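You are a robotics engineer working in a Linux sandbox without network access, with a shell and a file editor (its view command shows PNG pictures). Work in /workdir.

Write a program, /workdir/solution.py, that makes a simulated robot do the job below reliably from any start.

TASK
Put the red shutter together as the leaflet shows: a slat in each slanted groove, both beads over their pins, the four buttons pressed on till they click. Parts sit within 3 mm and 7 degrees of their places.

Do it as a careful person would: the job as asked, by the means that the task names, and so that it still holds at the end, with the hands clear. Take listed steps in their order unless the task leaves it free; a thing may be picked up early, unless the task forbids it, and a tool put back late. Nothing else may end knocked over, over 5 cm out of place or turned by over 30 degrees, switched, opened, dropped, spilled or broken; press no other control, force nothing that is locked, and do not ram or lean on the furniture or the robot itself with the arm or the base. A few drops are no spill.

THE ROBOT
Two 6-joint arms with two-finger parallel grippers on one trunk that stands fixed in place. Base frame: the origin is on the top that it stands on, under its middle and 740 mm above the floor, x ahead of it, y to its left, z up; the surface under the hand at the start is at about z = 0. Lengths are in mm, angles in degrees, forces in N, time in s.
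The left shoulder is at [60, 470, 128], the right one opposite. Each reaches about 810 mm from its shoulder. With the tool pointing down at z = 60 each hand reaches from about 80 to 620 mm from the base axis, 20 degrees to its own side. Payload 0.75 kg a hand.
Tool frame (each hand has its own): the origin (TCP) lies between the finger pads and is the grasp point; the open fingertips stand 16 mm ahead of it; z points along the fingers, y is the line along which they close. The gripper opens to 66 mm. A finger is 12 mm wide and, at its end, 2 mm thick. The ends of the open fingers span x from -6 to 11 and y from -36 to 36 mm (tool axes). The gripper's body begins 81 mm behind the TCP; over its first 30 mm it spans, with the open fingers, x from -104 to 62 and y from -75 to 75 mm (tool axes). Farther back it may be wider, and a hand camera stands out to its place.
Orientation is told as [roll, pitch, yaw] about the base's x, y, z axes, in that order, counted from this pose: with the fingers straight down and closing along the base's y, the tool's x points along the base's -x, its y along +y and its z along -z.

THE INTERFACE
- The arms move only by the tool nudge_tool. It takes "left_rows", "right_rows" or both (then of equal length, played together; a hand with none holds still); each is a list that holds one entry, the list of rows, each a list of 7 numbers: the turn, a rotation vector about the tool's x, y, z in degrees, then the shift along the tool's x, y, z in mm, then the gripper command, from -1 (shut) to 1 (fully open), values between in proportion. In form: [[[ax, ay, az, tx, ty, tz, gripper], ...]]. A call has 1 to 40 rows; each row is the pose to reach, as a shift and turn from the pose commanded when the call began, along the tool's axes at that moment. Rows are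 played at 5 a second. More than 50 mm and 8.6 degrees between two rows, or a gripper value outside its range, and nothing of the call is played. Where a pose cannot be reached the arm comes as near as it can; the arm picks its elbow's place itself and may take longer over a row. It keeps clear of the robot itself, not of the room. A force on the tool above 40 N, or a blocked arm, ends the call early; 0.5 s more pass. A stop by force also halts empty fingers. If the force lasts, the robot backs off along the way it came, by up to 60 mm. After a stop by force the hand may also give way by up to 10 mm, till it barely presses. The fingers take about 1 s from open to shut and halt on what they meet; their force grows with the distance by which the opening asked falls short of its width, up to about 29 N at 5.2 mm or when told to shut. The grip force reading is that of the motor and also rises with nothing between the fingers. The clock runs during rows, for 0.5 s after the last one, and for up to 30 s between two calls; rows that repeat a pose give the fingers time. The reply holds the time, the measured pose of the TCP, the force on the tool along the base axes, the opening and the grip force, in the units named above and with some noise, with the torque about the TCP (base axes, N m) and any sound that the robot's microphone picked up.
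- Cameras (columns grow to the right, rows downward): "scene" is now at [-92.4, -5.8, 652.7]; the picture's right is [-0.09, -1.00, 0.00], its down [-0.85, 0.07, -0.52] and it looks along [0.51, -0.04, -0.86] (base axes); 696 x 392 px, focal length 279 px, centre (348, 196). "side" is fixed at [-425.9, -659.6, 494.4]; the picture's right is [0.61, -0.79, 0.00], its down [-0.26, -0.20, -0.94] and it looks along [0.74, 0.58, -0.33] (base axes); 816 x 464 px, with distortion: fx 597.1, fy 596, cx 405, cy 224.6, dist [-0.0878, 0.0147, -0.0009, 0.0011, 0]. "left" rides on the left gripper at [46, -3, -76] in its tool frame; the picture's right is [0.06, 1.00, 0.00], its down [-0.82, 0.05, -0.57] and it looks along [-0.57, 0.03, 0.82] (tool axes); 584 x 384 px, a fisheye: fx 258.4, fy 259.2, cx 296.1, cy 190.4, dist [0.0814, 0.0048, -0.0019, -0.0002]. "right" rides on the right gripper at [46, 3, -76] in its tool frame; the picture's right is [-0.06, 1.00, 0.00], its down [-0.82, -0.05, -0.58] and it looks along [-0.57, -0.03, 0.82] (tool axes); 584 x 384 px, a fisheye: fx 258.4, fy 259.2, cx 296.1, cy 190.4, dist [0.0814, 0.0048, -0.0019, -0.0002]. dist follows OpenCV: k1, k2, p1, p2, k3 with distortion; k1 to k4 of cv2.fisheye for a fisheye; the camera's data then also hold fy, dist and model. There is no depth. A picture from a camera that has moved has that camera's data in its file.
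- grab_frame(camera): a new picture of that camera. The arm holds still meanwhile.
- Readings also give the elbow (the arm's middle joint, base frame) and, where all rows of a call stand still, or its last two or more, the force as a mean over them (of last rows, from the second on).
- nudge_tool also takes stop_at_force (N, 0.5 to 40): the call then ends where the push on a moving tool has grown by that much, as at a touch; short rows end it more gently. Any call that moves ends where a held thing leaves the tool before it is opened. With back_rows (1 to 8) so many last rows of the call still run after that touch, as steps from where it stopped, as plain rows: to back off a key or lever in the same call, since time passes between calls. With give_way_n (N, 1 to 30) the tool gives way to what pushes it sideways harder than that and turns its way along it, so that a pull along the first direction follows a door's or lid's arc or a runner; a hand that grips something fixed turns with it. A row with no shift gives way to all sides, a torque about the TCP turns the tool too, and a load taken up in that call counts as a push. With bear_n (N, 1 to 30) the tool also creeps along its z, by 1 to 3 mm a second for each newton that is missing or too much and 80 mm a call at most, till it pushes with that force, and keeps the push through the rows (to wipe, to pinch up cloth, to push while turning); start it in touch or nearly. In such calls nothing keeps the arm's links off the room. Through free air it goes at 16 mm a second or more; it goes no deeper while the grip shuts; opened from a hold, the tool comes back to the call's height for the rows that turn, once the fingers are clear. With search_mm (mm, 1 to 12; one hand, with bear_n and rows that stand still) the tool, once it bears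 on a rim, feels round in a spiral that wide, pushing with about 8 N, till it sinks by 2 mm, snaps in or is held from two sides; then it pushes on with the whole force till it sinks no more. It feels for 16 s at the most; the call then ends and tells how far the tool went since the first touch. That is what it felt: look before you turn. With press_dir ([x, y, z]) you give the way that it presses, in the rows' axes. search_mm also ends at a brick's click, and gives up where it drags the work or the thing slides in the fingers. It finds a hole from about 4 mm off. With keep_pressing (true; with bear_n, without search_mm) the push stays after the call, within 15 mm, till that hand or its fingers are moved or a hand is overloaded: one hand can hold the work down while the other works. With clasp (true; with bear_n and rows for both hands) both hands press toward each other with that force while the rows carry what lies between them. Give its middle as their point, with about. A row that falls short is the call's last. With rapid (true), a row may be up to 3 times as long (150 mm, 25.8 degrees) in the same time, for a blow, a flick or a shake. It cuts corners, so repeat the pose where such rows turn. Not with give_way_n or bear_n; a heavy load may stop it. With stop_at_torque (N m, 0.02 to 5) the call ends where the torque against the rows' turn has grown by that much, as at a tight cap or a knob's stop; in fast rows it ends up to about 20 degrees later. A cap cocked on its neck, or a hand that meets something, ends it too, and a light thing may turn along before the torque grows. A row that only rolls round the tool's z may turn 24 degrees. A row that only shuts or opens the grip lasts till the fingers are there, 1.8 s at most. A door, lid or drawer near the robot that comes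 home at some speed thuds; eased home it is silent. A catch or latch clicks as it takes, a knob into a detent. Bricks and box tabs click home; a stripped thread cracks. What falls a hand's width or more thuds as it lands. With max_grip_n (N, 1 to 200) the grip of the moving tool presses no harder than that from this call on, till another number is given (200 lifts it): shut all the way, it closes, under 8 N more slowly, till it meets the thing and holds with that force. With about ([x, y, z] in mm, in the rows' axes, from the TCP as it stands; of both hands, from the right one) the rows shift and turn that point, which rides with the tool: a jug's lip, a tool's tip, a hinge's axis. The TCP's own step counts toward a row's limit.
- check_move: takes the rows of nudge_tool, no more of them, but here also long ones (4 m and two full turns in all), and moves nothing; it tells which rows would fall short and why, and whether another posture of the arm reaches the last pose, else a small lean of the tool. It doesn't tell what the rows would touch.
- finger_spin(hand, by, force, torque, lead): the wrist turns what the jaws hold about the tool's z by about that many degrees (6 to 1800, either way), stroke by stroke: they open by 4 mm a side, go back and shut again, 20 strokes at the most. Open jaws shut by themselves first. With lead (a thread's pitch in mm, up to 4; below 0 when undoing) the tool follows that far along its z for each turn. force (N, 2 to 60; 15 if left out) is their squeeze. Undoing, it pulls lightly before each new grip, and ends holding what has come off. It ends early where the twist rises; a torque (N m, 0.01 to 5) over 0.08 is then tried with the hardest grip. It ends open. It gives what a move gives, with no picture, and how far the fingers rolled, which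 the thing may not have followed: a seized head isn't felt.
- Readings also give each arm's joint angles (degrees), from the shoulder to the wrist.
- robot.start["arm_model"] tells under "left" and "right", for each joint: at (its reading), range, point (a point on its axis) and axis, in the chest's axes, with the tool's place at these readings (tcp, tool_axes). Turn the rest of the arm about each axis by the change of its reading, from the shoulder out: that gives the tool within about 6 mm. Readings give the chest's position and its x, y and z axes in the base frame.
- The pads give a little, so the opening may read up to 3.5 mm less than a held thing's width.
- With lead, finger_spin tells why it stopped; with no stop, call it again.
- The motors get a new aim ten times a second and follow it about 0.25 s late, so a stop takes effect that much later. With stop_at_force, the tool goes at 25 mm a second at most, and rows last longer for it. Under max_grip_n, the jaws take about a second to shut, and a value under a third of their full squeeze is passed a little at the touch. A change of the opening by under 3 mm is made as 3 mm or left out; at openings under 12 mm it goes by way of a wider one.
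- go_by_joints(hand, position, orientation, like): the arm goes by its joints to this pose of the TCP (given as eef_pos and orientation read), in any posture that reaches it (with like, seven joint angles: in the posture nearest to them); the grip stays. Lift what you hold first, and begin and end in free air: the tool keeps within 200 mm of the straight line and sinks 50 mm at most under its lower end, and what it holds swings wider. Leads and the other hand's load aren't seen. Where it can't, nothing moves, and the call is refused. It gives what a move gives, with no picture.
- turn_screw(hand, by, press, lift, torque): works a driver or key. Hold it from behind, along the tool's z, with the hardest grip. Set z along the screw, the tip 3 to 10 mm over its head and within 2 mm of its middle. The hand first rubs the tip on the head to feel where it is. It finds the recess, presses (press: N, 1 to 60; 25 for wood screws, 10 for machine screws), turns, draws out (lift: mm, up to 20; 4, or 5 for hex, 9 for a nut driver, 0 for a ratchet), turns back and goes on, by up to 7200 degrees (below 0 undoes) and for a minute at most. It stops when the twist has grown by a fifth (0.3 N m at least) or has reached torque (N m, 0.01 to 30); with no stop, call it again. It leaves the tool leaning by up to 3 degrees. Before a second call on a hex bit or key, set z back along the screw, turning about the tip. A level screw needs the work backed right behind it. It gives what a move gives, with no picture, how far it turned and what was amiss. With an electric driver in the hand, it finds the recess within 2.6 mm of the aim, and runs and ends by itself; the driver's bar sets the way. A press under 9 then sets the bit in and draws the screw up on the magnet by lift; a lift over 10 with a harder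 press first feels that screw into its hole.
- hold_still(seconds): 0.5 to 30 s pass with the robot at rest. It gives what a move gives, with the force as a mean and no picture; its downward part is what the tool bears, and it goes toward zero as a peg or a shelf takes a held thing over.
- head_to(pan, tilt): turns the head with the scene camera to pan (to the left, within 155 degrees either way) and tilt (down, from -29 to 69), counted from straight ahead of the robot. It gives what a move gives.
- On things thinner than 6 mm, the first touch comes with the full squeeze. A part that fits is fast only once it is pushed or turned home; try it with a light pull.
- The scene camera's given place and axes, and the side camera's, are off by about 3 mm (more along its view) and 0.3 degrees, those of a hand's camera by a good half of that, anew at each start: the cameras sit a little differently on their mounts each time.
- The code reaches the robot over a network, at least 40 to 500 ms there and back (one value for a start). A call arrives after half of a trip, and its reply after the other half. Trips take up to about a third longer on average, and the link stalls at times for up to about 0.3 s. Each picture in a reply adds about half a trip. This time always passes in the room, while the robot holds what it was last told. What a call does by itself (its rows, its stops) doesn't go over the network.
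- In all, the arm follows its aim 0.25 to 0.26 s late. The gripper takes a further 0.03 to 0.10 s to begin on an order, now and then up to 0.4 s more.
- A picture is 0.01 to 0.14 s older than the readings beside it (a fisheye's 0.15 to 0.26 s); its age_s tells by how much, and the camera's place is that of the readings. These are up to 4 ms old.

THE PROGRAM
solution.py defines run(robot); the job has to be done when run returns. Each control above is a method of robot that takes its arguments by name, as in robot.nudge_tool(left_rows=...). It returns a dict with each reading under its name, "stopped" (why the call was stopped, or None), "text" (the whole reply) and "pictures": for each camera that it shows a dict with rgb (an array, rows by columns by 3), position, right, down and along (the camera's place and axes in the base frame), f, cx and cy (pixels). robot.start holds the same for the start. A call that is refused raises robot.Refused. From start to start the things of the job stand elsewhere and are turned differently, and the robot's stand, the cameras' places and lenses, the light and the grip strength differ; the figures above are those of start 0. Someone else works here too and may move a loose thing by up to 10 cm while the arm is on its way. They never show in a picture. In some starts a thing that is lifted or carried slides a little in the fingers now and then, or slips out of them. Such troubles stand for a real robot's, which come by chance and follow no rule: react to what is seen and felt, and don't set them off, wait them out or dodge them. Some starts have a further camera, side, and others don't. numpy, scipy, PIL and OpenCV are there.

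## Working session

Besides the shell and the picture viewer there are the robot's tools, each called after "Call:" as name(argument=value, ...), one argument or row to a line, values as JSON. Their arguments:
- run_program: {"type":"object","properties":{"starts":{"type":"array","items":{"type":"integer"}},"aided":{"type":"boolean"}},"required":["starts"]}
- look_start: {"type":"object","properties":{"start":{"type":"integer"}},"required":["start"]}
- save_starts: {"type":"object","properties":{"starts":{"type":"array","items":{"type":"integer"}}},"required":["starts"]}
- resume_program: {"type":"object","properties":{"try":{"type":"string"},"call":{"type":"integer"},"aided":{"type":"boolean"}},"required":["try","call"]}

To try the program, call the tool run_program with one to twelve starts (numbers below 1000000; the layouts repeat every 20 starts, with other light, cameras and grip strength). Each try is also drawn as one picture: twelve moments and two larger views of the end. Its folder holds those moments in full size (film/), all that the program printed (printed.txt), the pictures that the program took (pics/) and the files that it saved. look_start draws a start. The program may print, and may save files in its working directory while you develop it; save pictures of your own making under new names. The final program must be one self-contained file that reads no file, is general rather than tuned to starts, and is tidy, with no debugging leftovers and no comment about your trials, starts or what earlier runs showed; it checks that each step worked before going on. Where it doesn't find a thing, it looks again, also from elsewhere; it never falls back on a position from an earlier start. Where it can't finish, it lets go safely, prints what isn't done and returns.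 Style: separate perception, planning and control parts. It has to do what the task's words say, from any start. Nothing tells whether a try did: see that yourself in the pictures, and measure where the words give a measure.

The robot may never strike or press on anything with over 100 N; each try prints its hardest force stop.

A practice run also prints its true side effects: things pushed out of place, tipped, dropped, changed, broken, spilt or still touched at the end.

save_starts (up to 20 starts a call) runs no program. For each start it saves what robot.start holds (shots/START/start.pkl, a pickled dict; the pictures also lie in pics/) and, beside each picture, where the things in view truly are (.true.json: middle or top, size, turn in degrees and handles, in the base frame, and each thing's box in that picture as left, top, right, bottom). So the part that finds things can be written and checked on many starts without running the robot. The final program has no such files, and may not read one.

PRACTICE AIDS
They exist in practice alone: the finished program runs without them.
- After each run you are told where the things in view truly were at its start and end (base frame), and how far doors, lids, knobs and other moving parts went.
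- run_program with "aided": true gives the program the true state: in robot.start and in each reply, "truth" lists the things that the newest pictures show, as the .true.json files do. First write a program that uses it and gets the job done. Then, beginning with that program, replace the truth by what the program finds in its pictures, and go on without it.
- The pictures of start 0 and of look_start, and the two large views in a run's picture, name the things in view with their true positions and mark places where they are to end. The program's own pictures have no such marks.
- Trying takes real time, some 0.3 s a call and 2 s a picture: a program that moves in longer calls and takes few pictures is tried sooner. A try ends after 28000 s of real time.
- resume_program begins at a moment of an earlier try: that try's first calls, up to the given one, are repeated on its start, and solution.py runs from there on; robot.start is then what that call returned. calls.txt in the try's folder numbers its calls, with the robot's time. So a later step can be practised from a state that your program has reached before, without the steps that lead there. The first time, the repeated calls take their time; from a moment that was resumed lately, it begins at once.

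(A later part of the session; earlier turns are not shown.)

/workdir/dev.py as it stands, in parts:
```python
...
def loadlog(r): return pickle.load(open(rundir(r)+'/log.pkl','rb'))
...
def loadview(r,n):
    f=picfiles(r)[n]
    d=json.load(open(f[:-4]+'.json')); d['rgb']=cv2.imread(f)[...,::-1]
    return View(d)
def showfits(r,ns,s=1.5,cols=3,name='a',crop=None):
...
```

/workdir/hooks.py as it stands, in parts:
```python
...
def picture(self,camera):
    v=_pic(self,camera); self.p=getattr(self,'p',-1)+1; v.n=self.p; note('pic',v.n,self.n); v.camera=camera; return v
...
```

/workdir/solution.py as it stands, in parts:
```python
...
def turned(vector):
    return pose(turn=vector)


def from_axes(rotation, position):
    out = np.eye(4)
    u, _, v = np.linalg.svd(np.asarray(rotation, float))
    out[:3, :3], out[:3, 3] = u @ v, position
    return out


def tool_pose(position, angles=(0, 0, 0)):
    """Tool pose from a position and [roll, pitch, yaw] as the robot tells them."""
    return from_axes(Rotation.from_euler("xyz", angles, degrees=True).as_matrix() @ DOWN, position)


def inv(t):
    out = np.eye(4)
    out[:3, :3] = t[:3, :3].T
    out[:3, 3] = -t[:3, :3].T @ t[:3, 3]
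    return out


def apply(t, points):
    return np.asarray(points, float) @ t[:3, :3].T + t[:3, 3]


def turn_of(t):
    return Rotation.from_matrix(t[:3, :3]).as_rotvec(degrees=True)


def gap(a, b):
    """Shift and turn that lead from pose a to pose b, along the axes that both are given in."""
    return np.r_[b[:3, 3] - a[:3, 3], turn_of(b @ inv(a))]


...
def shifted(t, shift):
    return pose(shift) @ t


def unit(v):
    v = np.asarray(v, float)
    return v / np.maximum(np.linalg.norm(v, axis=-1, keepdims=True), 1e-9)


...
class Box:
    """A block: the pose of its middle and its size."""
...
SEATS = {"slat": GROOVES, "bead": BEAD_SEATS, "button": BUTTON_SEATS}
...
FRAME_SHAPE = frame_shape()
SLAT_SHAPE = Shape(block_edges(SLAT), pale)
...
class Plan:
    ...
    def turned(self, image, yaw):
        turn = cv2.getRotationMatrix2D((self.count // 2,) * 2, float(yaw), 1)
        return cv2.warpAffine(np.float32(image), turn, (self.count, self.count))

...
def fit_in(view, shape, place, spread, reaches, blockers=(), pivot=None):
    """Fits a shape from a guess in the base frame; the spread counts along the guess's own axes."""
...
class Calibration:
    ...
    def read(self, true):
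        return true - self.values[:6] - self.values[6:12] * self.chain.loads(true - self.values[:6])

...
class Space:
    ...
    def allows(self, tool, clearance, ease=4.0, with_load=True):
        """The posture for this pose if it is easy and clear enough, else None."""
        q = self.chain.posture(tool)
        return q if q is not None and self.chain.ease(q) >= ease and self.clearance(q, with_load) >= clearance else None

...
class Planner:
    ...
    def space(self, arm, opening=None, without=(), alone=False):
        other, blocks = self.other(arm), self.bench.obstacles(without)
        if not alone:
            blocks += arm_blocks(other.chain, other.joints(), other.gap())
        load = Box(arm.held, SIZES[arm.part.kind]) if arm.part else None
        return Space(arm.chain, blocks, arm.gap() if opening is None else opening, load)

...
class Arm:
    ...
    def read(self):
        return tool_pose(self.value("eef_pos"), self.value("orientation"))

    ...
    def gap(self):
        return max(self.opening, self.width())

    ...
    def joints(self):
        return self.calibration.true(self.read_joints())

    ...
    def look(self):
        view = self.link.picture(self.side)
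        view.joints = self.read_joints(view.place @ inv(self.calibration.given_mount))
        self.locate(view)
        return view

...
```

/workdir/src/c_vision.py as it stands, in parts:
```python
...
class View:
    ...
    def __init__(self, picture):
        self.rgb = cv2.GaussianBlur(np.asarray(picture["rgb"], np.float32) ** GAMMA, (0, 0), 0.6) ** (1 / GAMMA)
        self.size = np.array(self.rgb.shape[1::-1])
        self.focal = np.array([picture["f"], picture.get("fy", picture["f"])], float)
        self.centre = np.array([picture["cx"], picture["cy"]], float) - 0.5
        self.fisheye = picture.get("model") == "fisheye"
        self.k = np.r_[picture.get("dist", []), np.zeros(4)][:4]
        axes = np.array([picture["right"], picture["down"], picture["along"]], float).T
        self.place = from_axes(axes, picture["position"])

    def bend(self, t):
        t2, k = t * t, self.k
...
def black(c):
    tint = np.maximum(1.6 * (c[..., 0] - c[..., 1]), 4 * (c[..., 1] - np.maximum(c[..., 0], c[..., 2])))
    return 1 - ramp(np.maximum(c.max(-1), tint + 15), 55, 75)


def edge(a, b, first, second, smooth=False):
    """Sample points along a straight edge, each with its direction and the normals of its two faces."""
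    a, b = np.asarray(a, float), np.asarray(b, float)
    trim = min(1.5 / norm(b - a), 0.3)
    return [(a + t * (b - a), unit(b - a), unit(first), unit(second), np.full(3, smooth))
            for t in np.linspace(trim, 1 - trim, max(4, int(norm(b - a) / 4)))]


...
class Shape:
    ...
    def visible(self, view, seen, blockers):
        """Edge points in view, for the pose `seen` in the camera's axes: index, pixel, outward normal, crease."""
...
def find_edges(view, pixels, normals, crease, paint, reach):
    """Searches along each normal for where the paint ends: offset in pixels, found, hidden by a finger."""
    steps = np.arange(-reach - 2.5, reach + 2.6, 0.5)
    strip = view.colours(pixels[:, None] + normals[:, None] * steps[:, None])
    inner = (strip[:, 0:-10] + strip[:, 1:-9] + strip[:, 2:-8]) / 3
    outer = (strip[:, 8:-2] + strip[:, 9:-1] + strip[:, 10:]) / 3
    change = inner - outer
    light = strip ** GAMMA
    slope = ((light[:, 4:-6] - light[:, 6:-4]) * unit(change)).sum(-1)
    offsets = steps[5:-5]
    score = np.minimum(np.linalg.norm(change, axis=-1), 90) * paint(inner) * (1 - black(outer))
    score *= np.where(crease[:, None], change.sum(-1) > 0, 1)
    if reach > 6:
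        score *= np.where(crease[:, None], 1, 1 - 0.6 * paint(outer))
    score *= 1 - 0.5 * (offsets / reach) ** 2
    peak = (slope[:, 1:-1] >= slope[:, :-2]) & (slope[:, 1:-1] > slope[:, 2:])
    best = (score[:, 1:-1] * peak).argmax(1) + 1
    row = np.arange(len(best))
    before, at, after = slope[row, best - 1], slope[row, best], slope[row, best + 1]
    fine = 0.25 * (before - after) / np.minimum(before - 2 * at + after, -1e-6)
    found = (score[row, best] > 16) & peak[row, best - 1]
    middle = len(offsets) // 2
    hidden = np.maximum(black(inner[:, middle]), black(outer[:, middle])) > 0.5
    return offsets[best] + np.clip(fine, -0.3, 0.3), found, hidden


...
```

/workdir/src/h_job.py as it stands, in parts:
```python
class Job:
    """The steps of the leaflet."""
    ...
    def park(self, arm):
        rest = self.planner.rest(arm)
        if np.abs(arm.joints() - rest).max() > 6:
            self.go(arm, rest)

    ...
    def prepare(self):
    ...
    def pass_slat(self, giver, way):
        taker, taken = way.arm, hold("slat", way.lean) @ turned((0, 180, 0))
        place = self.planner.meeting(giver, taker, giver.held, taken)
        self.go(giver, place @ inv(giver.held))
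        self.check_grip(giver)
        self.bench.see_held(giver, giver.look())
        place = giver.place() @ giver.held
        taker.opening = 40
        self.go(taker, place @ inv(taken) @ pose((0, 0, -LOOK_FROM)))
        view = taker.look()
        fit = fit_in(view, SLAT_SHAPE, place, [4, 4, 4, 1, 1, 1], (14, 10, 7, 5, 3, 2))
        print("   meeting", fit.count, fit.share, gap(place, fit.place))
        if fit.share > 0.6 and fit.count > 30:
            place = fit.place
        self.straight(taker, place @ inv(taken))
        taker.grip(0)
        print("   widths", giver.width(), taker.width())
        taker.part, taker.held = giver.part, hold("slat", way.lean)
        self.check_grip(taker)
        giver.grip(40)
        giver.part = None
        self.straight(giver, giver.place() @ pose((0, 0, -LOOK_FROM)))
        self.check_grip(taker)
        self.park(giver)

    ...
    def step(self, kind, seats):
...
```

```bash
cd /workdir && python - <<'EOF'
p='src/c_vision.py'; s=open(p).read()
s=s.replace("""        self.place = from_axes(axes, picture["position"])
""","""        self.place = from_axes(axes, picture["position"])
        self.fingers_in_front = True        # whether black means a finger that hides things
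""")
s=s.replace("paint(inner) * (1 - black(outer))","paint(inner) * (1 - black(outer) * view.fingers_in_front)")
s=s.replace("black(outer[:, middle])) > 0.5","black(outer[:, middle])) * view.fingers_in_front > 0.5")
open(p,'w').write(s)
p='src/h_job.py'; s=open(p).read()
s=s.replace("""        fit = fit_in(view, SLAT_SHAPE, place, [4, 4, 4, 1, 1, 1], (14, 10, 7, 5, 3, 2))""","""        view.fingers_in_front = False
        fit = fit_in(view, SLAT_SHAPE, place, [4, 4, 4, 1, 1, 1], (14, 10, 7, 5, 3, 2), tries=40)""")
s=s.replace("if fit.share > 0.6 and fit.count > 30:","if fit.share > LIKELY and fit.count > 30:")
open(p,'w').write(s)
EOF
cat > t10.py <<'EOF'
from dev import *
import time
L=loadlog(11)
for l in L:
    if l[0]=='fit' and l[3]=='SLAT_SHAPE' and l[1] in (32,38):
        v=loadview(11,l[1]); v.place=np.eye(4); bl=[Box(a,b) for a,b in l[8]]; v.fingers_in_front=False
        t=time.time(); f=fit_in(v,SLAT_SHAPE,l[4],l[5],l[6],bl,l[7],tries=40); t=time.time()-t
        idx,px,n,cr=SLAT_SHAPE.visible(v,f.seen,bl); off,found,hid=find_edges(v,px,n,cr,pale,2)
        g=SLAT_SHAPE.edge[idx]; e=inv(l[4])@f.seen
        print(l[1],l[2],f.count,round(f.share,2),round(t,3),e[:3,3],turn_of(e),[(int(e),int((found&(abs(off)<.8))[g==e].sum()),int((found|~hid)[g==e].sum())) for e in np.unique(g)])
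EOF
python t10.py
cat > exp8.py <<'EOF'
def go(robot):
    J=Job(robot); J.prepare()
    for kind in ('bead','button'):
        seats=list(SEATS[kind])
        while seats:
            seat=J.step(kind,seats); seats=[s for s in seats if s is not seat]
    for a in J.arms: J.park(a)
EOF
cat src/*.py hooks.py exp8.py > solution.py
```

```text
32 right 51 0.69 0.518 [-7.35 -9.27  0.56] [0.62 0.3  0.73] [(1, 5, 39), (3, 39, 39), (6, 3, 4), (7, 4, 4)]
38 right 50 0.72 0.527 [-7.67 -9.51  2.69] [0.59 0.53 0.55] [(1, 4, 39), (3, 38, 39), (6, 4, 4), (7, 4, 4)]
```

Call:
run_program(
  starts=[0,2],
)

```text
start 0: the program ran to its end; ended at 220 s after 103 calls; force stops 0; side effects: ls bead1 is still touched; picture: runs/012_start0/film.png
truly, at the start (base frame, mm): shutter slat middle [424.0, 436.0, 24.0], turned -90.0 degrees; shutter slat middle [417.0, 403.0, 24.0], turned -90.0 degrees; shutter slat middle [409.0, 370.0, 24.0], turned -90.0 degrees; shutter slat middle [402.0, 337.0, 24.0], turned -90.0 degrees; shutter slat middle [394.0, 303.0, 24.0], turned -90.0 degrees; shutter slat middle [385.0, -241.0, 24.0], turned -90.0 degrees; shutter slat middle [397.0, -273.0, 24.0], turned -90.0 degrees; shutter slat middle [409.0, -304.0, 24.0], turned -90.0 degrees; shutter slat middle [421.0, -336.0, 24.0], turned -90.0 degrees; cover bead middle [194.0, 43.0, 17.0], turned -90.0 degrees; cover bead middle [243.0, 43.0, 17.0], turned -90.0 degrees; wooden button middle [138.0, 19.0, 8.0], turned -72.0 degrees; wooden button middle [197.0, 277.0, 8.0], turned 110.0 degrees; wooden button middle [83.0, -58.0, 8.0], turned -146.0 degrees; wooden button middle [138.0, -336.0, 8.0], turned -172.0 degrees; slat comb middle [403.0, -288.0, 9.0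], turned -69.0 degrees
truly, at the end (base frame, mm): shutter slat middle [424.0, 436.0, 24.0], turned -90.0 degrees; shutter slat middle [417.0, 403.0, 24.0], turned -90.0 degrees; shutter slat middle [409.0, 370.0, 24.0], turned -90.0 degrees; shutter slat middle [402.0, 337.0, 24.0], turned -90.0 degrees; shutter slat middle [394.0, 303.0, 24.0], turned -90.0 degrees; shutter slat middle [385.0, -241.0, 24.0], turned -90.0 degrees; shutter slat middle [397.0, -273.0, 24.0], turned -90.0 degrees; shutter slat middle [409.0, -304.0, 24.0], turned -90.0 degrees; shutter slat middle [421.0, -336.0, 24.0], turned -90.0 degrees; cover bead middle [476.0, 19.0, 56.0], turned -90.0 degrees; cover bead middle [296.0, 20.0, 93.0], turned -90.0 degrees; wooden button middle [138.0, 19.0, 8.0], turned -72.0 degrees; wooden button middle [197.0, 277.0, 8.0], turned 110.0 degrees; wooden button middle [83.0, -58.0, 8.0], turned -146.0 degrees; wooden button middle [138.0, -336.0, 8.0], turned -172.0 degrees; red shutter frame middle [390.0, 20.0, 40.0], turned -90.0 degrees
1 -0.18 -0.46 -0.01  1.14  0.26]
   read [ 1.15  0.21 22.84] [ 0.84 -0.7  -0.14] [1.7, -2.9, 18.5]
   seen [-0.69  5.08 20.63] [-0.07  0.33  0.17] [19.87 21.38]
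   above [-1.31  0.05 21.4 ] [-0.02  0.43  0.24] [-0.9   0.25  2.34 -0.01  2.11 -0.05]
   read [ 1.27 -1.16  8.85] [-0.02  0.02  0.08] [-0.3, 0.4, 1.0]
   seen [ 0.82 -1.27  9.94] [0.08 0.29 0.19] [ 9.29 10.59]
   low [ 0.83 -1.08  3.39] [0.18 0.19 0.22] [-1.6, 0.7, 9.3]
   seated (array([0.73, 0.1 , 2.36]), array([-0.02,  0.35,  0.12]))
bead [242.   42.   16.5] -> [-86.5   0.   55.5] right 0 right 0
   above [ 0.56 -0.74 25.47] [-0.28 -0.04  0.01] [-1.47 -1.39 -0.55  0.    0.24  0.01]
   read [ 0.15 -0.34 21.38] [-0.41 -0.63  0.02] [-3.7, -5.5, 15.9]
   seen [ 0.17 -0.38 20.21] [-0.42  0.06 -0.04] [20.08 20.35]
   above [ 0.15  0.4  25.11] [0.17 0.11 0.04] [-1.3  -1.5  -0.22  0.02  1.31  0.01]
   read [ 0.7  -0.56 22.89] [-0.57 -0.86 -0.08] [-1.6, -1.3, 20.5]
   seen [ 0.76 -0.56 20.22] [-0.57  0.19 -0.17] [19.78 20.65]
   above [-0.9   0.58 23.09] [ 0.21  0.22 -0.11] [-1.14 -1.54  1.89  0.02  2.63  0.06]
   read [ 1.56 -1.19 22.86] [-0.63 -0.85 -0.03] [-0.8, -0.7, 19.2]
   seen [ 1.73 -1.12 20.21] [-0.63  0.1  -0.06] [19.97 20.44]
   above [-0.64  0.4  24.88] [-0.05 -0.09 -0.01] [-0.99 -1.48  4.66  0.03  3.63  0.09]
   read [ 0.88 -0.87 21.49] [-0.68 -0.77  0.16] [-0.4, -1.6, 19.4]
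   seen [ 0.94 -0.82 20.08] [-0.68  0.14  0.18] [19.77 20.39]
   above [ 0.11  0.16 26.52] [-0.08  0.01  0.08] [-1.04 -1.42  6.12  0.03  4.64  0.05]
   read [ 1.85 -0.71 21.3 ] [-0.31 -0.57 -0.02] [-1.4, -0.6, 18.3]
   seen [ 1.61 -0.67 20.14] [-0.32  0.15 -0.01] [19.79 20.49]
Traceback (most recent call last):
  File "solution.py", line 1402, in run
    try: go(robot)
         ~~^^^^^^^
  File "solution.py", line 1410, in go
    seat=J.step(kind,seats); seats=[s for s in seats if s is not seat]
  File "solution.py", line 1366, in step
    {"slat": self.put_slat, "bead": self.put_bead, "button": self.put_button}[kind](put.arm, seat @ put.spin)
    ~~~~~~~~~~~~~~~~~~~~~~~~~~~~~~~~~~~~~~~~~~~~~~~~~~~~~~~~~~~~~~~~~~~~~~~~~~~~~~~^^^^^^^^^^^^^^^^^^^^^^^^^^
  File "solution.py", line 1337, in put_bead
    self.insert(arm, seat, np.array([[130, 0, 0], [-130, 0, 0]]), (0.8, 0.8, 2), 25, 10, 2)
    ~~~~~~~~~~~^^^^^^^^^^^^^^^^^^^^^^^^^^^^^^^^^^^^^^^^^^^^^^^^^^^^^^^^^^^^^^^^^^^^^^^^^^^^
  File "solution.py", line 1330, in insert
    raise Blocked(f"the {arm.part.kind} does not go in")
<run_path>.Blocked: the bead does not go in

start 2: the program ran to its end; ended at 150 s after 69 calls; force stops 0; side effects: ls bead1 is still touched; picture: runs/012_start2/film.png
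truly, at the start (base frame, mm): shutter slat middle [339.0, 373.0, 24.0], turned -90.0 degrees; shutter slat middle [335.0, 339.0, 24.0], turned -90.0 degrees; shutter slat middle [330.0, 305.0, 24.0], turned -90.0 degrees; shutter slat middle [326.0, 272.0, 24.0], turned -90.0 degrees; shutter slat middle [322.0, 238.0, 24.0], turned -90.0 degrees; shutter slat middle [240.0, -283.0, 24.0], turned -90.0 degrees; shutter slat middle [243.0, -317.0, 24.0], turned -90.0 degrees; shutter slat middle [246.0, -351.0, 24.0], turned -90.0 degrees; shutter slat middle [248.0, -385.0, 24.0], turned -90.0 degrees; cover bead middle [121.0, -34.0, 17.0], turned -81.0 degrees; cover bead middle [169.0, -26.0, 17.0], turned -81.0 degrees; wooden button middle [349.0, 457.0, 8.0], turned -69.0 degrees; wooden button middle [123.0, 290.0, 8.0], turned -115.0 degrees; wooden button middle [213.0, -436.0, 8.0], turned 131.0 degrees; wooden button middle [17.0, -168.0, 8.0], turned 37.0 degrees; red shutter frame middle [340.0, -30.0, 40.0], turned -90.0 degrees
truly, at the end (base frame, mm): shutter slat middle [339.0, 373.0, 24.0], turned -90.0 degrees; shutter slat middle [335.0, 339.0, 24.0], turned -90.0 degrees; shutter slat middle [330.0, 305.0, 24.0], turned -90.0 degrees; shutter slat middle [326.0, 272.0, 24.0], turned -90.0 degrees; shutter slat middle [322.0, 238.0, 24.0], turned -90.0 degrees; shutter slat middle [240.0, -283.0, 24.0], turned -90.0 degrees; shutter slat middle [243.0, -317.0, 24.0], turned -90.0 degrees; shutter slat middle [246.0, -351.0, 24.0], turned -90.0 degrees; shutter slat middle [248.0, -385.0, 24.0], turned -90.0 degrees; cover bead middle [121.0, -34.0, 17.0], turned -81.0 degrees; cover bead middle [432.0, -9.0, 93.0], turned -90.0 degrees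; wooden button middle [349.0, 457.0, 8.0], turned -69.0 degrees; wooden button middle [123.0, 290.0, 8.0], turned -115.0 degrees; wooden button middle [213.0, -436.0, 8.0], turned 131.0 degrees; wooden button middle [17.0, -168.0, 8.0], turned 37.0 degrees; leaflet middle [563.0, 30.0, 133.0], turned -88.0 degrees
bead [180.52 -30.42  16.5 ] -> [86.5  0.  55.5] left 0 left 0
   above [-0.68  0.13 24.08] [-0.06  0.11  0.09] [ 0.1  -1.42 -1.41 -0.    0.1   0.84]
   read [-0.24  0.29 21.78] [ 0.52 -0.48 -0.14] [0.7, -0.2, 17.8]
   seen [-0.49  0.9  20.68] [0.52 0.17 0.19] [20.29 21.07]
   above [-0.28  0.47 25.37] [ 0.09 -0.02 -0.01] [ 0.44 -0.95 -1.13  0.    1.12  0.42]
   read [ 1.22  1.59 23.56] [ 0.98 -0.82 -0.14] [1.7, -0.5, 17.5]
   seen [ 1.22  2.13 20.79] [ 0.97  0.21 -0.02] [20.32 21.26]
   above [ 0.49  0.29 26.54] [ 0.16  0.03 -0.14] [ 0.48 -0.45  1.89  0.01  2.13  0.29]
   read [ 1.65  0.48 22.02] [ 0.55 -0.78 -0.1 ] [1.6, -1.0, 18.9]
   seen [ 1.7   0.48 20.72] [ 0.55  0.25 -0.1 ] [20.15 21.28]
   above [ 0.03 -0.09 26.1 ] [-0.08 -0.04 -0.12] [ 0.6  -0.53  2.96  0.01  3.32  0.21]
   read [ 0.5   1.64 22.54] [ 0.71 -0.76 -0.04] [1.7, -0.5, 18.2]
   seen [ 0.5   1.9  20.69] [ 0.71  0.19 -0.03] [20.26 21.12]
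   above [-0.31 -0.11 24.94] [-0.   -0.03 -0.1 ] [ 0.58 -0.3   4.93  0.02  4.3   0.17]
   read [ 1.59  0.77 21.84] [ 0.59 -0.75 -0.09] [1.0, 0.4, 19.2]
   seen [ 1.31  0.97 20.58] [ 0.58  0.16 -0.  ] [20.22 20.94]
Traceback (most recent call last):
  File "solution.py", line 1402, in run
    try: go(robot)
         ~~^^^^^^^
  File "solution.py", line 1410, in go
    seat=J.step(kind,seats); seats=[s for s in seats if s is not seat]
  File "solution.py", line 1366, in step
    {"slat": self.put_slat, "bead": self.put_bead, "button": self.put_button}[kind](put.arm, seat @ put.spin)
    ~~~~~~~~~~~~~~~~~~~~~~~~~~~~~~~~~~~~~~~~~~~~~~~~~~~~~~~~~~~~~~~~~~~~~~~~~~~~~~~^^^^^^^^^^^^^^^^^^^^^^^^^^
  File "solution.py", line 1337, in put_bead
    self.insert(arm, seat, np.array([[130, 0, 0], [-130, 0, 0]]), (0.8, 0.8, 2), 25, 10, 2)
    ~~~~~~~~~~~^^^^^^^^^^^^^^^^^^^^^^^^^^^^^^^^^^^^^^^^^^^^^^^^^^^^^^^^^^^^^^^^^^^^^^^^^^^^
  File "solution.py", line 1330, in insert
    raise Blocked(f"the {arm.part.kind} does not go in")
<run_path>.Blocked: the bead does not go in
```

```bash
cd /workdir && head -20 runs/012_start0/printed.txt | cut -c1-200; python -c "
from dev import *
L=loadlog('012_start0')
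for l in L:
    if l[0]=='fit' and l[1]>=12: print(l[1],l[2],l[3],l[10],round(l[11],2),end=' | ')
showfits('012_start0',[12,13,14,18,19,21],1.6,2)
"
```

```text
bead [197.   42.   16.5] -> [86.5  0.  55.5] left 0 left 0
   above [ 0.53 -0.41 26.54] [ 0.    0.06 -0.11] [-0.68 -0.47 -0.74 -0.   -0.01  0.34]
   read [ 0.88  0.19 22.13] [ 0.71 -0.63 -0.16] [2.1, -3.0, 17.8]
   seen [ 0.91  0.43 21.18] [ 0.71  0.08 -0.03] [21.   21.35]
   above [ 0.64 -0.73 25.64] [ 0.03 -0.01 -0.1 ] [-0.91 -0.18 -0.46 -0.01  1.14  0.26]
   read [ 1.15  0.21 22.84] [ 0.84 -0.7  -0.14] [1.7, -2.9, 18.5]
   seen [-0.69  5.08 20.63] [-0.07  0.33  0.17] [19.87 21.38]
   above [-1.31  0.05 21.4 ] [-0.02  0.43  0.24] [-0.9   0.25  2.34 -0.01  2.11 -0.05]
   read [ 1.27 -1.16  8.85] [-0.02  0.02  0.08] [-0.3, 0.4, 1.0]
   seen [ 0.82 -1.27  9.94] [0.08 0.29 0.19] [ 9.29 10.59]
   low [ 0.83 -1.08  3.39] [0.18 0.19 0.22] [-1.6, 0.7, 9.3]
   seated (array([0.73, 0.1 , 2.36]), array([-0.02,  0.35,  0.12]))
bead [242.   42.   16.5] -> [-86.5   0.   55.5] right 0 right 0
   above [ 0.56 -0.74 25.47] [-0.28 -0.04  0.01] [-1.47 -1.39 -0.55  0.    0.24  0.01]
   read [ 0.15 -0.34 21.38] [-0.41 -0.63  0.02] [-3.7, -5.5, 15.9]
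   seen [ 0.17 -0.38 20.21] [-0.42  0.06 -0.04] [20.08 20.35]
   above [ 0.15  0.4  25.11] [0.17 0.11 0.04] [-1.3  -1.5  -0.22  0.02  1.31  0.01]
   read [ 0.7  -0.56 22.89] [-0.57 -0.86 -0.08] [-1.6, -1.3, 20.5]
   seen [ 0.76 -0.56 20.22] [-0.57  0.19 -0.17] [19.78 20.65]
   above [-0.9   0.58 23.09] [ 0.21  0.22 -0.11] [-1.14 -1.54  1.89  0.02  2.63  0.06]
12 left BEAD_SHAPE 154 1.0 | 13 left BEAD_SHAPE 153 1.0 | 14 left FRAME_SHAPE 26 0.23 | 14 left BEAD_SHAPE 155 0.87 | 15 left FRAME_SHAPE 56 0.35 | 15 left BEAD_SHAPE 170 0.88 | 16 left FRAME_SHAPE 80 0.64 | 16 left BEAD_SHAPE 182 0.95 | 17 left FRAME_SHAPE 99 0.82 | 17 left BEAD_SHAPE 172 0.83 | 18 left FRAME_SHAPE 90 0.8 | 18 left BEAD_SHAPE 166 0.9 | 19 left FRAME_SHAPE 52 0.81 | 19 left BEAD_SHAPE 141 0.77 | 19 left BEAD_SHAPE 142 0.79 | 19 left BEAD_SHAPE 144 0.79 | 19 left BEAD_SHAPE 146 0.8 | 20 left FRAME_SHAPE 201 0.74 | 20 left BEAD_SHAPE 152 0.77 | 21 right BEAD_SHAPE 109 0.96 | 22 right FRAME_SHAPE 72 0.35 | 22 right BEAD_SHAPE 157 0.83 | 23 right FRAME_SHAPE 73 0.38 | 23 right BEAD_SHAPE 174 0.91 | 24 right FRAME_SHAPE 69 0.36 | 24 right BEAD_SHAPE 181 0.94 | 25 right FRAME_SHAPE 68 0.39 | 25 right BEAD_SHAPE 177 0.96 | 26 right FRAME_SHAPE 69 0.41 | 26 right BEAD_SHAPE 183 0.97 | 27 right FRAME_SHAPE 69 0.35 | 27 right BEAD_SHAPE 171 0.87 | 28 right FRAME_SHAPE 69 0.38 | 28 right BEAD_SHAPE 185 0.89 | 29 right FRAME_SHAPE 70 0.34 | 29 right BEAD_SHAPE 174 0.91 | 30 right FRAME_SHAPE 68 0.38 | 30 right BEAD_SHAPE 161 0.86 | 31 right FRAME_SHAPE 69 0.4 | 31 right BEAD_SHAPE 174 0.88 | 
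```

View /workdir/v/a.png

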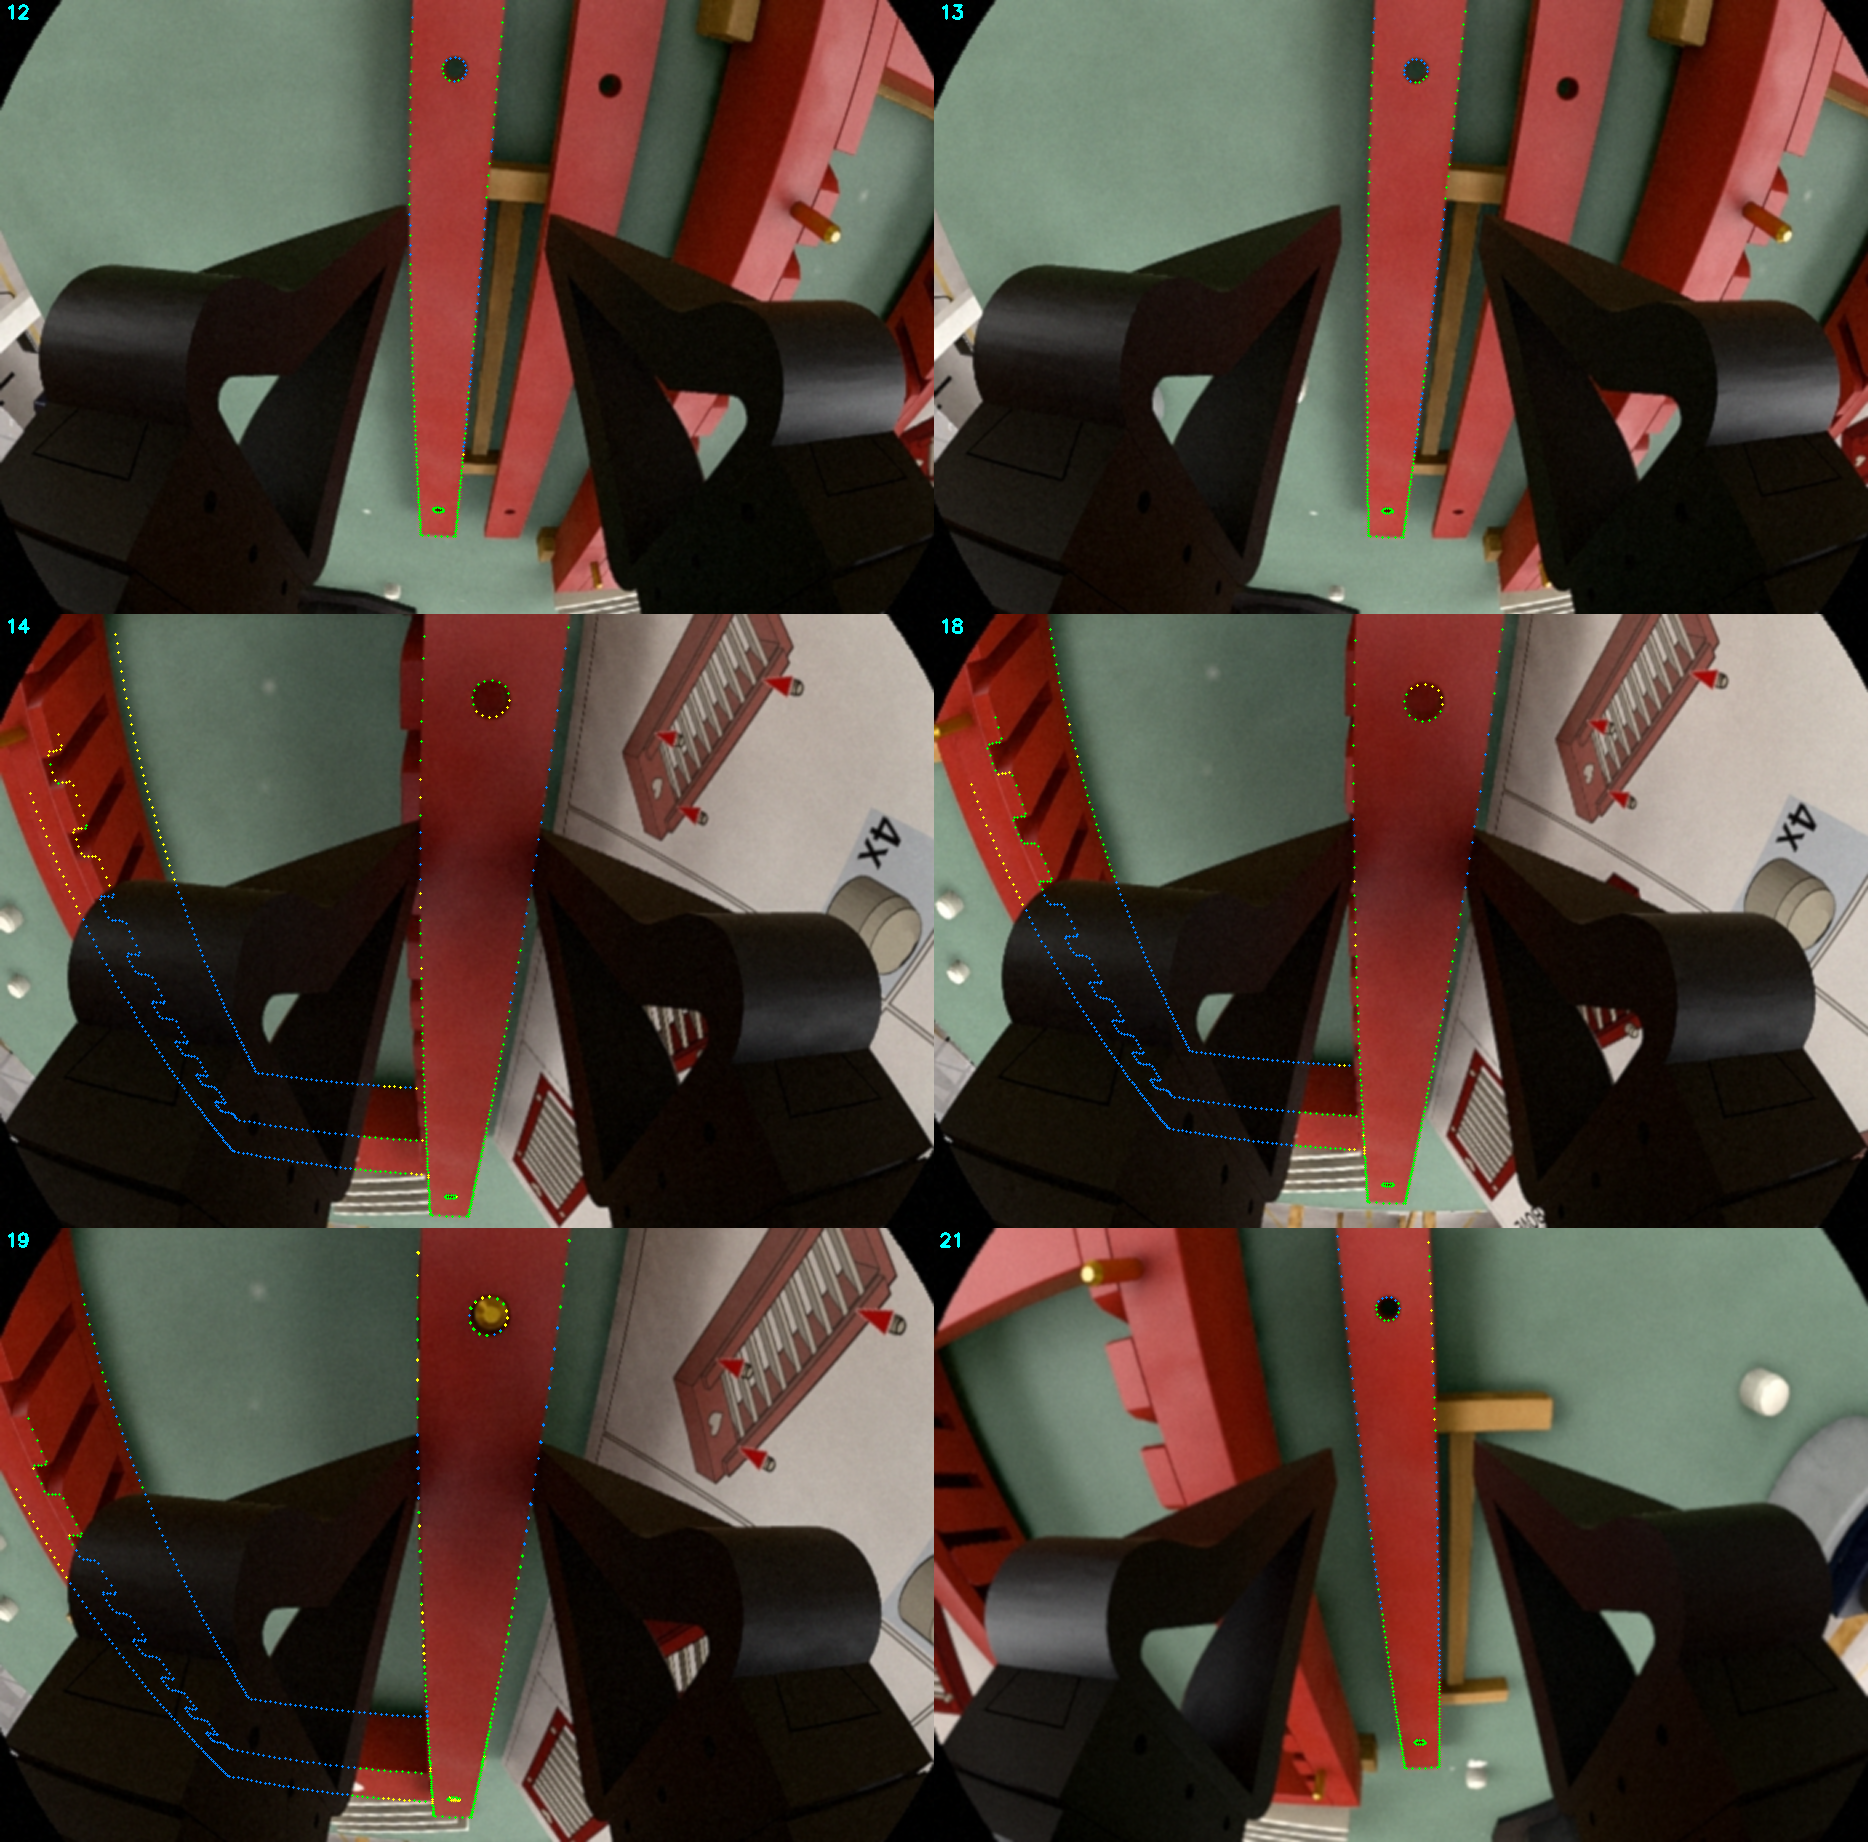

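```bash
cd /workdir && cat > exp9.py <<'EOF'
def go(robot):
    J=Job(robot); J.prepare()
    rng=np.random.default_rng(1)
    for arm in J.arms:
        side=np.sign(arm.chain.shoulder[1]); n=0
        while n<34:
            ang=(rng.uniform(-60,60),rng.uniform(-50,50),rng.uniform(-170,170))
            R=turned((ang[0],ang[1],0))@tool_pose((0,0,0),(0,0,ang[2]))
            aimpt=apply(J.bench.frame,(rng.uniform(-70,70),rng.uniform(-120,120),50))
            cam=R@arm.calibration.given_mount
            d=unit(cam[:3,2]+R[:3,2])
            tool=shifted(R,aimpt-d*rng.uniform(140,260)-cam[:3,3])
            if d[2]>-0.5 or tool[2,3]<100: continue
            q=J.planner.space(arm).allows(tool,25,8)
            if q is None: continue
            try: J.go(arm,q)
            except Blocked as e: print(e); continue
            v=arm.look(); n+=1
            fit=fit_in(v,FRAME_SHAPE,J.bench.frame,[4,4,4,1.5,1.5,1.5],(15,10,6,4,3,2),(),v.place,tries=6)
            print(arm.side,v.joints.round(),fit.count,round(fit.share,2),gap(J.bench.frame,fit.place))
        J.park(arm)
EOF
cat src/*.py hooks.py exp9.py > solution.py
```

```text
(no output)
```

Call:
run_program(
  starts=[0,2],
)

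```text
start 0: the program ran to its end; ended at 528 s after 170 calls; force stops 0; side effects: none; picture: runs/013_start0/film.png
truly, at the start (base frame, mm): shutter slat middle [424.0, 436.0, 24.0], turned -90.0 degrees; shutter slat middle [417.0, 403.0, 24.0], turned -90.0 degrees; shutter slat middle [409.0, 370.0, 24.0], turned -90.0 degrees; shutter slat middle [402.0, 337.0, 24.0], turned -90.0 degrees; shutter slat middle [394.0, 303.0, 24.0], turned -90.0 degrees; shutter slat middle [385.0, -241.0, 24.0], turned -90.0 degrees; shutter slat middle [397.0, -273.0, 24.0], turned -90.0 degrees; shutter slat middle [409.0, -304.0, 24.0], turned -90.0 degrees; shutter slat middle [421.0, -336.0, 24.0], turned -90.0 degrees; cover bead middle [194.0, 43.0, 17.0], turned -90.0 degrees; cover bead middle [243.0, 43.0, 17.0], turned -90.0 degrees; wooden button middle [138.0, 19.0, 8.0], turned -72.0 degrees; wooden button middle [197.0, 277.0, 8.0], turned 110.0 degrees; wooden button middle [83.0, -58.0, 8.0], turned -146.0 degrees; wooden button middle [138.0, -336.0, 8.0], turned -172.0 degrees; slat comb middle [403.0, -288.0, 9.0], turned -69.0 degrees
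truly, at the end (base frame, mm): shutter slat middle [424.0, 436.0, 24.0], turned -90.0 degrees; shutter slat middle [417.0, 403.0, 24.0], turned -90.0 degrees; shutter slat middle [409.0, 370.0, 24.0], turned -90.0 degrees; shutter slat middle [402.0, 337.0, 24.0], turned -90.0 degrees; shutter slat middle [394.0, 303.0, 24.0], turned -90.0 degrees; shutter slat middle [385.0, -241.0, 24.0], turned -90.0 degrees; shutter slat middle [397.0, -273.0, 24.0], turned -90.0 degrees; shutter slat middle [409.0, -304.0, 24.0], turned -90.0 degrees; shutter slat middle [421.0, -336.0, 24.0], turned -90.0 degrees; cover bead middle [194.0, 43.0, 17.0], turned -90.0 degrees; cover bead middle [243.0, 43.0, 17.0], turned -90.0 degrees; wooden button middle [138.0, 19.0, 8.0], turned -72.0 degrees; wooden button middle [197.0, 277.0, 8.0], turned 110.0 degrees; wooden button middle [83.0, -58.0, 8.0], turned -146.0 degrees; wooden button middle [138.0, -336.0, 8.0], turned -172.0 degrees; slat comb middle [409.0, 370.0, 9.0], turned -103.0 degrees
.55 -0.84  0.03  0.15  0.01]
right [52. 41. 50. 17. 73. 61.] 363 0.94 [ 0.67 -0.09 -1.47 -0.09 -0.13 -0.02]
right [ 38.  25.  76.  19.  64. -28.] 494 0.95 [-0.03 -0.27 -1.34 -0.13 -0.02 -0.05]
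right [ 50.   1. 109.  26.  28. 128.] 467 0.81 [ 0.22 -0.43  0.32 -0.26  0.12 -0.09]
right [60. 38. 56. 10. 59. 36.] 303 0.92 [ 0.69  0.1  -0.93 -0.15  0.1   0.  ]
right [ 66.  23.  79. -34.  65. 166.] 320 0.98 [ 0.41 -0.08 -0.71 -0.1   0.16  0.01]
right [ 65.  23.  75. -13.  73. -18.] 440 0.94 [ 0.33  0.25 -0.72  0.02  0.19  0.06]
right [ 35.  40.  43.  31.  85. 135.] 505 0.97 [ 0.48 -0.02 -1.09 -0.26 -0.29 -0.11]
right [ 68.  18.  94. -41.  39.   4.] 386 0.93 [ 0.5  -0.33 -0.3  -0.09  0.16  0.06]
right [ 72.  12. 115. -95.  29. -54.] 520 0.94 [-0.96  0.18 -0.51 -0.28  0.42  0.08]
right [  65.   27.   70.  -36.   78. -131.] 468 0.93 [ 0.32 -0.03 -1.02 -0.22  0.31  0.04]
right [ 52.  41.  54.  20.  83. -70.] 347 0.92 [ 0.6   0.52 -1.35 -0.12  0.12 -0.  ]
right [  40.   29.   73.   22.   58. -124.] 472 0.92 [ 0.29 -0.25 -0.99 -0.16 -0.13 -0.1 ]
right [ 46.  39.  54.  21.  97. 103.] 316 0.98 [ 0.4   0.34 -0.56 -0.06 -0.15 -0.08]
right [ 63.  35.  62. -10.  72.  12.] 346 0.97 [ 0.28  0.04 -1.38  0.03  0.12  0.1 ]
right [  78.   32.   60.  -34.   75. -137.] 410 0.96 [ 0.92  0.37 -0.84 -0.24  0.26  0.02]
right [  76.   12.  109.  -82.   36. -123.] 534 0.94 [-0.54  0.56 -0.46 -0.13  0.31  0.09]
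right [60. 36. 63. -7. 47. 73.] 235 0.97 [ 0.37 -0.55 -0.99 -0.18  0.07 -0.01]
right [  40.   23.   84.   23.   49. -127.] 479 0.94 [ 0.3  -0.35 -0.68 -0.21 -0.16 -0.06]
right [ 62.  16. 100. -30.  30. -71.] 425 0.87 [ 0.22 -0.09 -0.21 -0.11  0.26  0.08]
right [ 66.  44.  47. -11.  66.  35.] 296 0.94 [ 0.92  0.17 -1.1  -0.15  0.07  0.  ]
right [  50.   26.   78.   -1.   66. -143.] 304 0.91 [ 0.28 -0.07 -0.58 -0.21 -0.14  0.04]
right [  36.   39.   39.   14.  100. -126.] 554 0.92 [ 0.69 -0.04 -0.98 -0.27 -0.32 -0.01]
right [ 74.  45.  36. -30. 106.   6.] 558 0.93 [ 0.91  0.49 -1.29 -0.    0.2   0.15]
right [ 70.  30.  70. -33.  50.  54.] 353 0.93 [ 1.14  0.05 -0.69 -0.17  0.1   0.02]
right [ 26.  28.  73.  40.  83. -36.] 596 0.92 [ 0.21 -0.05 -1.28 -0.23 -0.19 -0.2 ]
right [43. 32. 75. 37. 52. 60.] 353 0.96 [ 0.24 -0.26 -1.5  -0.18 -0.38 -0.13]
right [26. 31. 80. 61. 68. 98.] 487 0.95 [ 0.48 -0.33 -1.32 -0.52 -0.29 -0.21]
right [ 76.  32.  59. -36. 102. -81.] 452 0.94 [ 0.25  0.8  -1.08 -0.07  0.45  0.08]
right [56. 16. 90.  3. 36. 96.] 436 0.97 [ 0.4  -0.2  -0.41 -0.14  0.11 -0.07]

start 2: the program ran to its end; ended at 529 s after 170 calls; force stops 0; side effects: none; picture: runs/013_start2/film.png
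truly, at the start (base frame, mm): shutter slat middle [339.0, 373.0, 24.0], turned -90.0 degrees; shutter slat middle [335.0, 339.0, 24.0], turned -90.0 degrees; shutter slat middle [330.0, 305.0, 24.0], turned -90.0 degrees; shutter slat middle [326.0, 272.0, 24.0], turned -90.0 degrees; shutter slat middle [322.0, 238.0, 24.0], turned -90.0 degrees; shutter slat middle [240.0, -283.0, 24.0], turned -90.0 degrees; shutter slat middle [243.0, -317.0, 24.0], turned -90.0 degrees; shutter slat middle [246.0, -351.0, 24.0], turned -90.0 degrees; shutter slat middle [248.0, -385.0, 24.0], turned -90.0 degrees; cover bead middle [121.0, -34.0, 17.0], turned -81.0 degrees; cover bead middle [169.0, -26.0, 17.0], turned -81.0 degrees; wooden button middle [349.0, 457.0, 8.0], turned -69.0 degrees; wooden button middle [123.0, 290.0, 8.0], turned -115.0 degrees; wooden button middle [213.0, -436.0, 8.0], turned 131.0 degrees; wooden button middle [17.0, -168.0, 8.0], turned 37.0 degrees; red shutter frame middle [340.0, -30.0, 40.0], turned -90.0 degrees
truly, at the end (base frame, mm): shutter slat middle [339.0, 373.0, 24.0], turned -90.0 degrees; shutter slat middle [335.0, 339.0, 24.0], turned -90.0 degrees; shutter slat middle [330.0, 305.0, 24.0], turned -90.0 degrees; shutter slat middle [326.0, 272.0, 24.0], turned -90.0 degrees; shutter slat middle [322.0, 238.0, 24.0], turned -90.0 degrees; shutter slat middle [240.0, -283.0, 24.0], turned -90.0 degrees; shutter slat middle [243.0, -317.0, 24.0], turned -90.0 degrees; shutter slat middle [246.0, -351.0, 24.0], turned -90.0 degrees; shutter slat middle [248.0, -385.0, 24.0], turned -90.0 degrees; cover bead middle [121.0, -34.0, 17.0], turned -81.0 degrees; cover bead middle [169.0, -26.0, 17.0], turned -81.0 degrees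; wooden button middle [349.0, 457.0, 8.0], turned -69.0 degrees; wooden button middle [123.0, 290.0, 8.0], turned -115.0 degrees; wooden button middle [213.0, -436.0, 8.0], turned 131.0 degrees; wooden button middle [17.0, -168.0, 8.0], turned 37.0 degrees; slat comb middle [244.0, -334.0, 9.0], turned -85.0 degrees
 [ 56.  29.  60.   3. 101. 106.] 226 0.85 [ 0.55  0.32 -0.56 -0.05 -0.06  0.01]
right [54. 31. 69. 18. 67. 63.] 272 0.85 [ 0.47  0.06 -1.27 -0.26 -0.07 -0.07]
right [ 39.  17.  88.  21.  62. -26.] 404 0.83 [-0.8   0.74 -0.87 -0.32  0.03 -0.02]
right [ 53.  -6. 118.  24.  27. 137.] 305 0.74 [ 0.45 -0.52 -0.22 -0.18 -0.04 -0.17]
right [62. 30. 70. 12. 54. 39.] 158 0.65 [ 0.93  0.49 -1.09 -0.22  0.08  0.06]
right [ 70.  51.  32. -38. 111. -20.] 321 0.76 [ 1.17  1.09 -0.71 -0.24  0.09  0.23]
right [ 68.  16.  84. -12.  72. -11.] 311 0.79 [ 0.14 -0.02 -0.96 -0.17  0.19 -0.01]
right [ 36.  27.  66.  34.  80. 133.] 398 0.84 [ 0.11  0.64 -1.31 -0.42 -0.34 -0.22]
right [ 72.  13. 102. -43.  42.  14.] 243 0.75 [-0.26  0.19 -0.78 -0.13  0.27  0.13]
right [ 78.   8. 122. -93.  37. -48.] 356 0.73 [-0.16 -0.8  -0.9  -0.26  0.45  0.03]
right [  69.   19.   82.  -35.   79. -123.] 321 0.86 [-0.16 -0.26 -1.1  -0.26  0.12  0.03]
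right [ 54.  32.  70.  23.  78. -69.] 279 0.79 [ 0.07  0.11 -1.03 -0.59  0.01  0.03]
right [ 86.  51.  39. -43.  92.  69.] 362 0.74 [ 2.15  1.42 -1.77 -0.33  0.16  0.26]
right [ 82.  48.  42. -53. 107. -73.] 395 0.79 [ 1.    0.6  -1.19 -0.39  0.32  0.12]
right [  42.   20.   87.   25.   55. -123.] 389 0.79 [-0.53  0.09 -0.9  -0.41 -0.2  -0.16]
right [ 48.  28.  72.  22.  91. 104.] 221 0.88 [ 0.18 -0.14 -0.53 -0.23 -0.27 -0.13]
right [ 66.  28.  75. -10.  70.  18.] 224 0.76 [ 0.36  0.26 -1.04 -0.15  0.16  0.07]
right [  83.   26.   71.  -33.   76. -129.] 329 0.81 [ 0.91 -0.09 -1.22 -0.3   0.07  0.03]
right [  71.   33.   61.  -30.   61. -161.] 376 0.75 [ 0.51  0.49 -1.16 -0.31  0.32 -0.03]
right [  82.    8.  117.  -81.   42. -115.] 383 0.87 [ 0.4  -0.76 -1.07 -0.19  0.19  0.03]
right [ 63.  28.  77. -10.  45.  80.] 154 0.76 [ 0.57  0.83 -0.97 -0.39 -0.09 -0.18]
right [  42.   15.   96.   26.   47. -125.] 392 0.79 [-0.72  0.3  -0.76 -0.39 -0.25 -0.13]
right [ 66.  10. 108. -33.  32. -60.] 315 0.7 [ 0.06  0.09 -0.37 -0.21  0.13  0.01]
right [  66.   44.   49.  -36.  105. -129.] 250 0.89 [ 0.83  0.13 -1.12 -0.41 -0.19  0.12]
right [ 69.  35.  63. -12.  62.  43.] 176 0.7 [ 0.72  0.47 -0.91 -0.18  0.25  0.16]
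right [  53.   17.   91.    0.   64. -138.] 186 0.68 [-0.25  0.01 -1.03 -0.44  0.24  0.08]
right [  38.   25.   61.   15.   94. -126.] 411 0.82 [-0.42  0.84 -1.06 -0.34 -0.19 -0.08]
right [ 78.  35.  53. -28. 103.  15.] 362 0.77 [ 0.94  0.41 -0.84 -0.16  0.2   0.13]
right [ 73.  24.  81. -36.  51.  64.] 226 0.73 [ 0.72  0.36 -1.02 -0.18  0.27  0.16]
```

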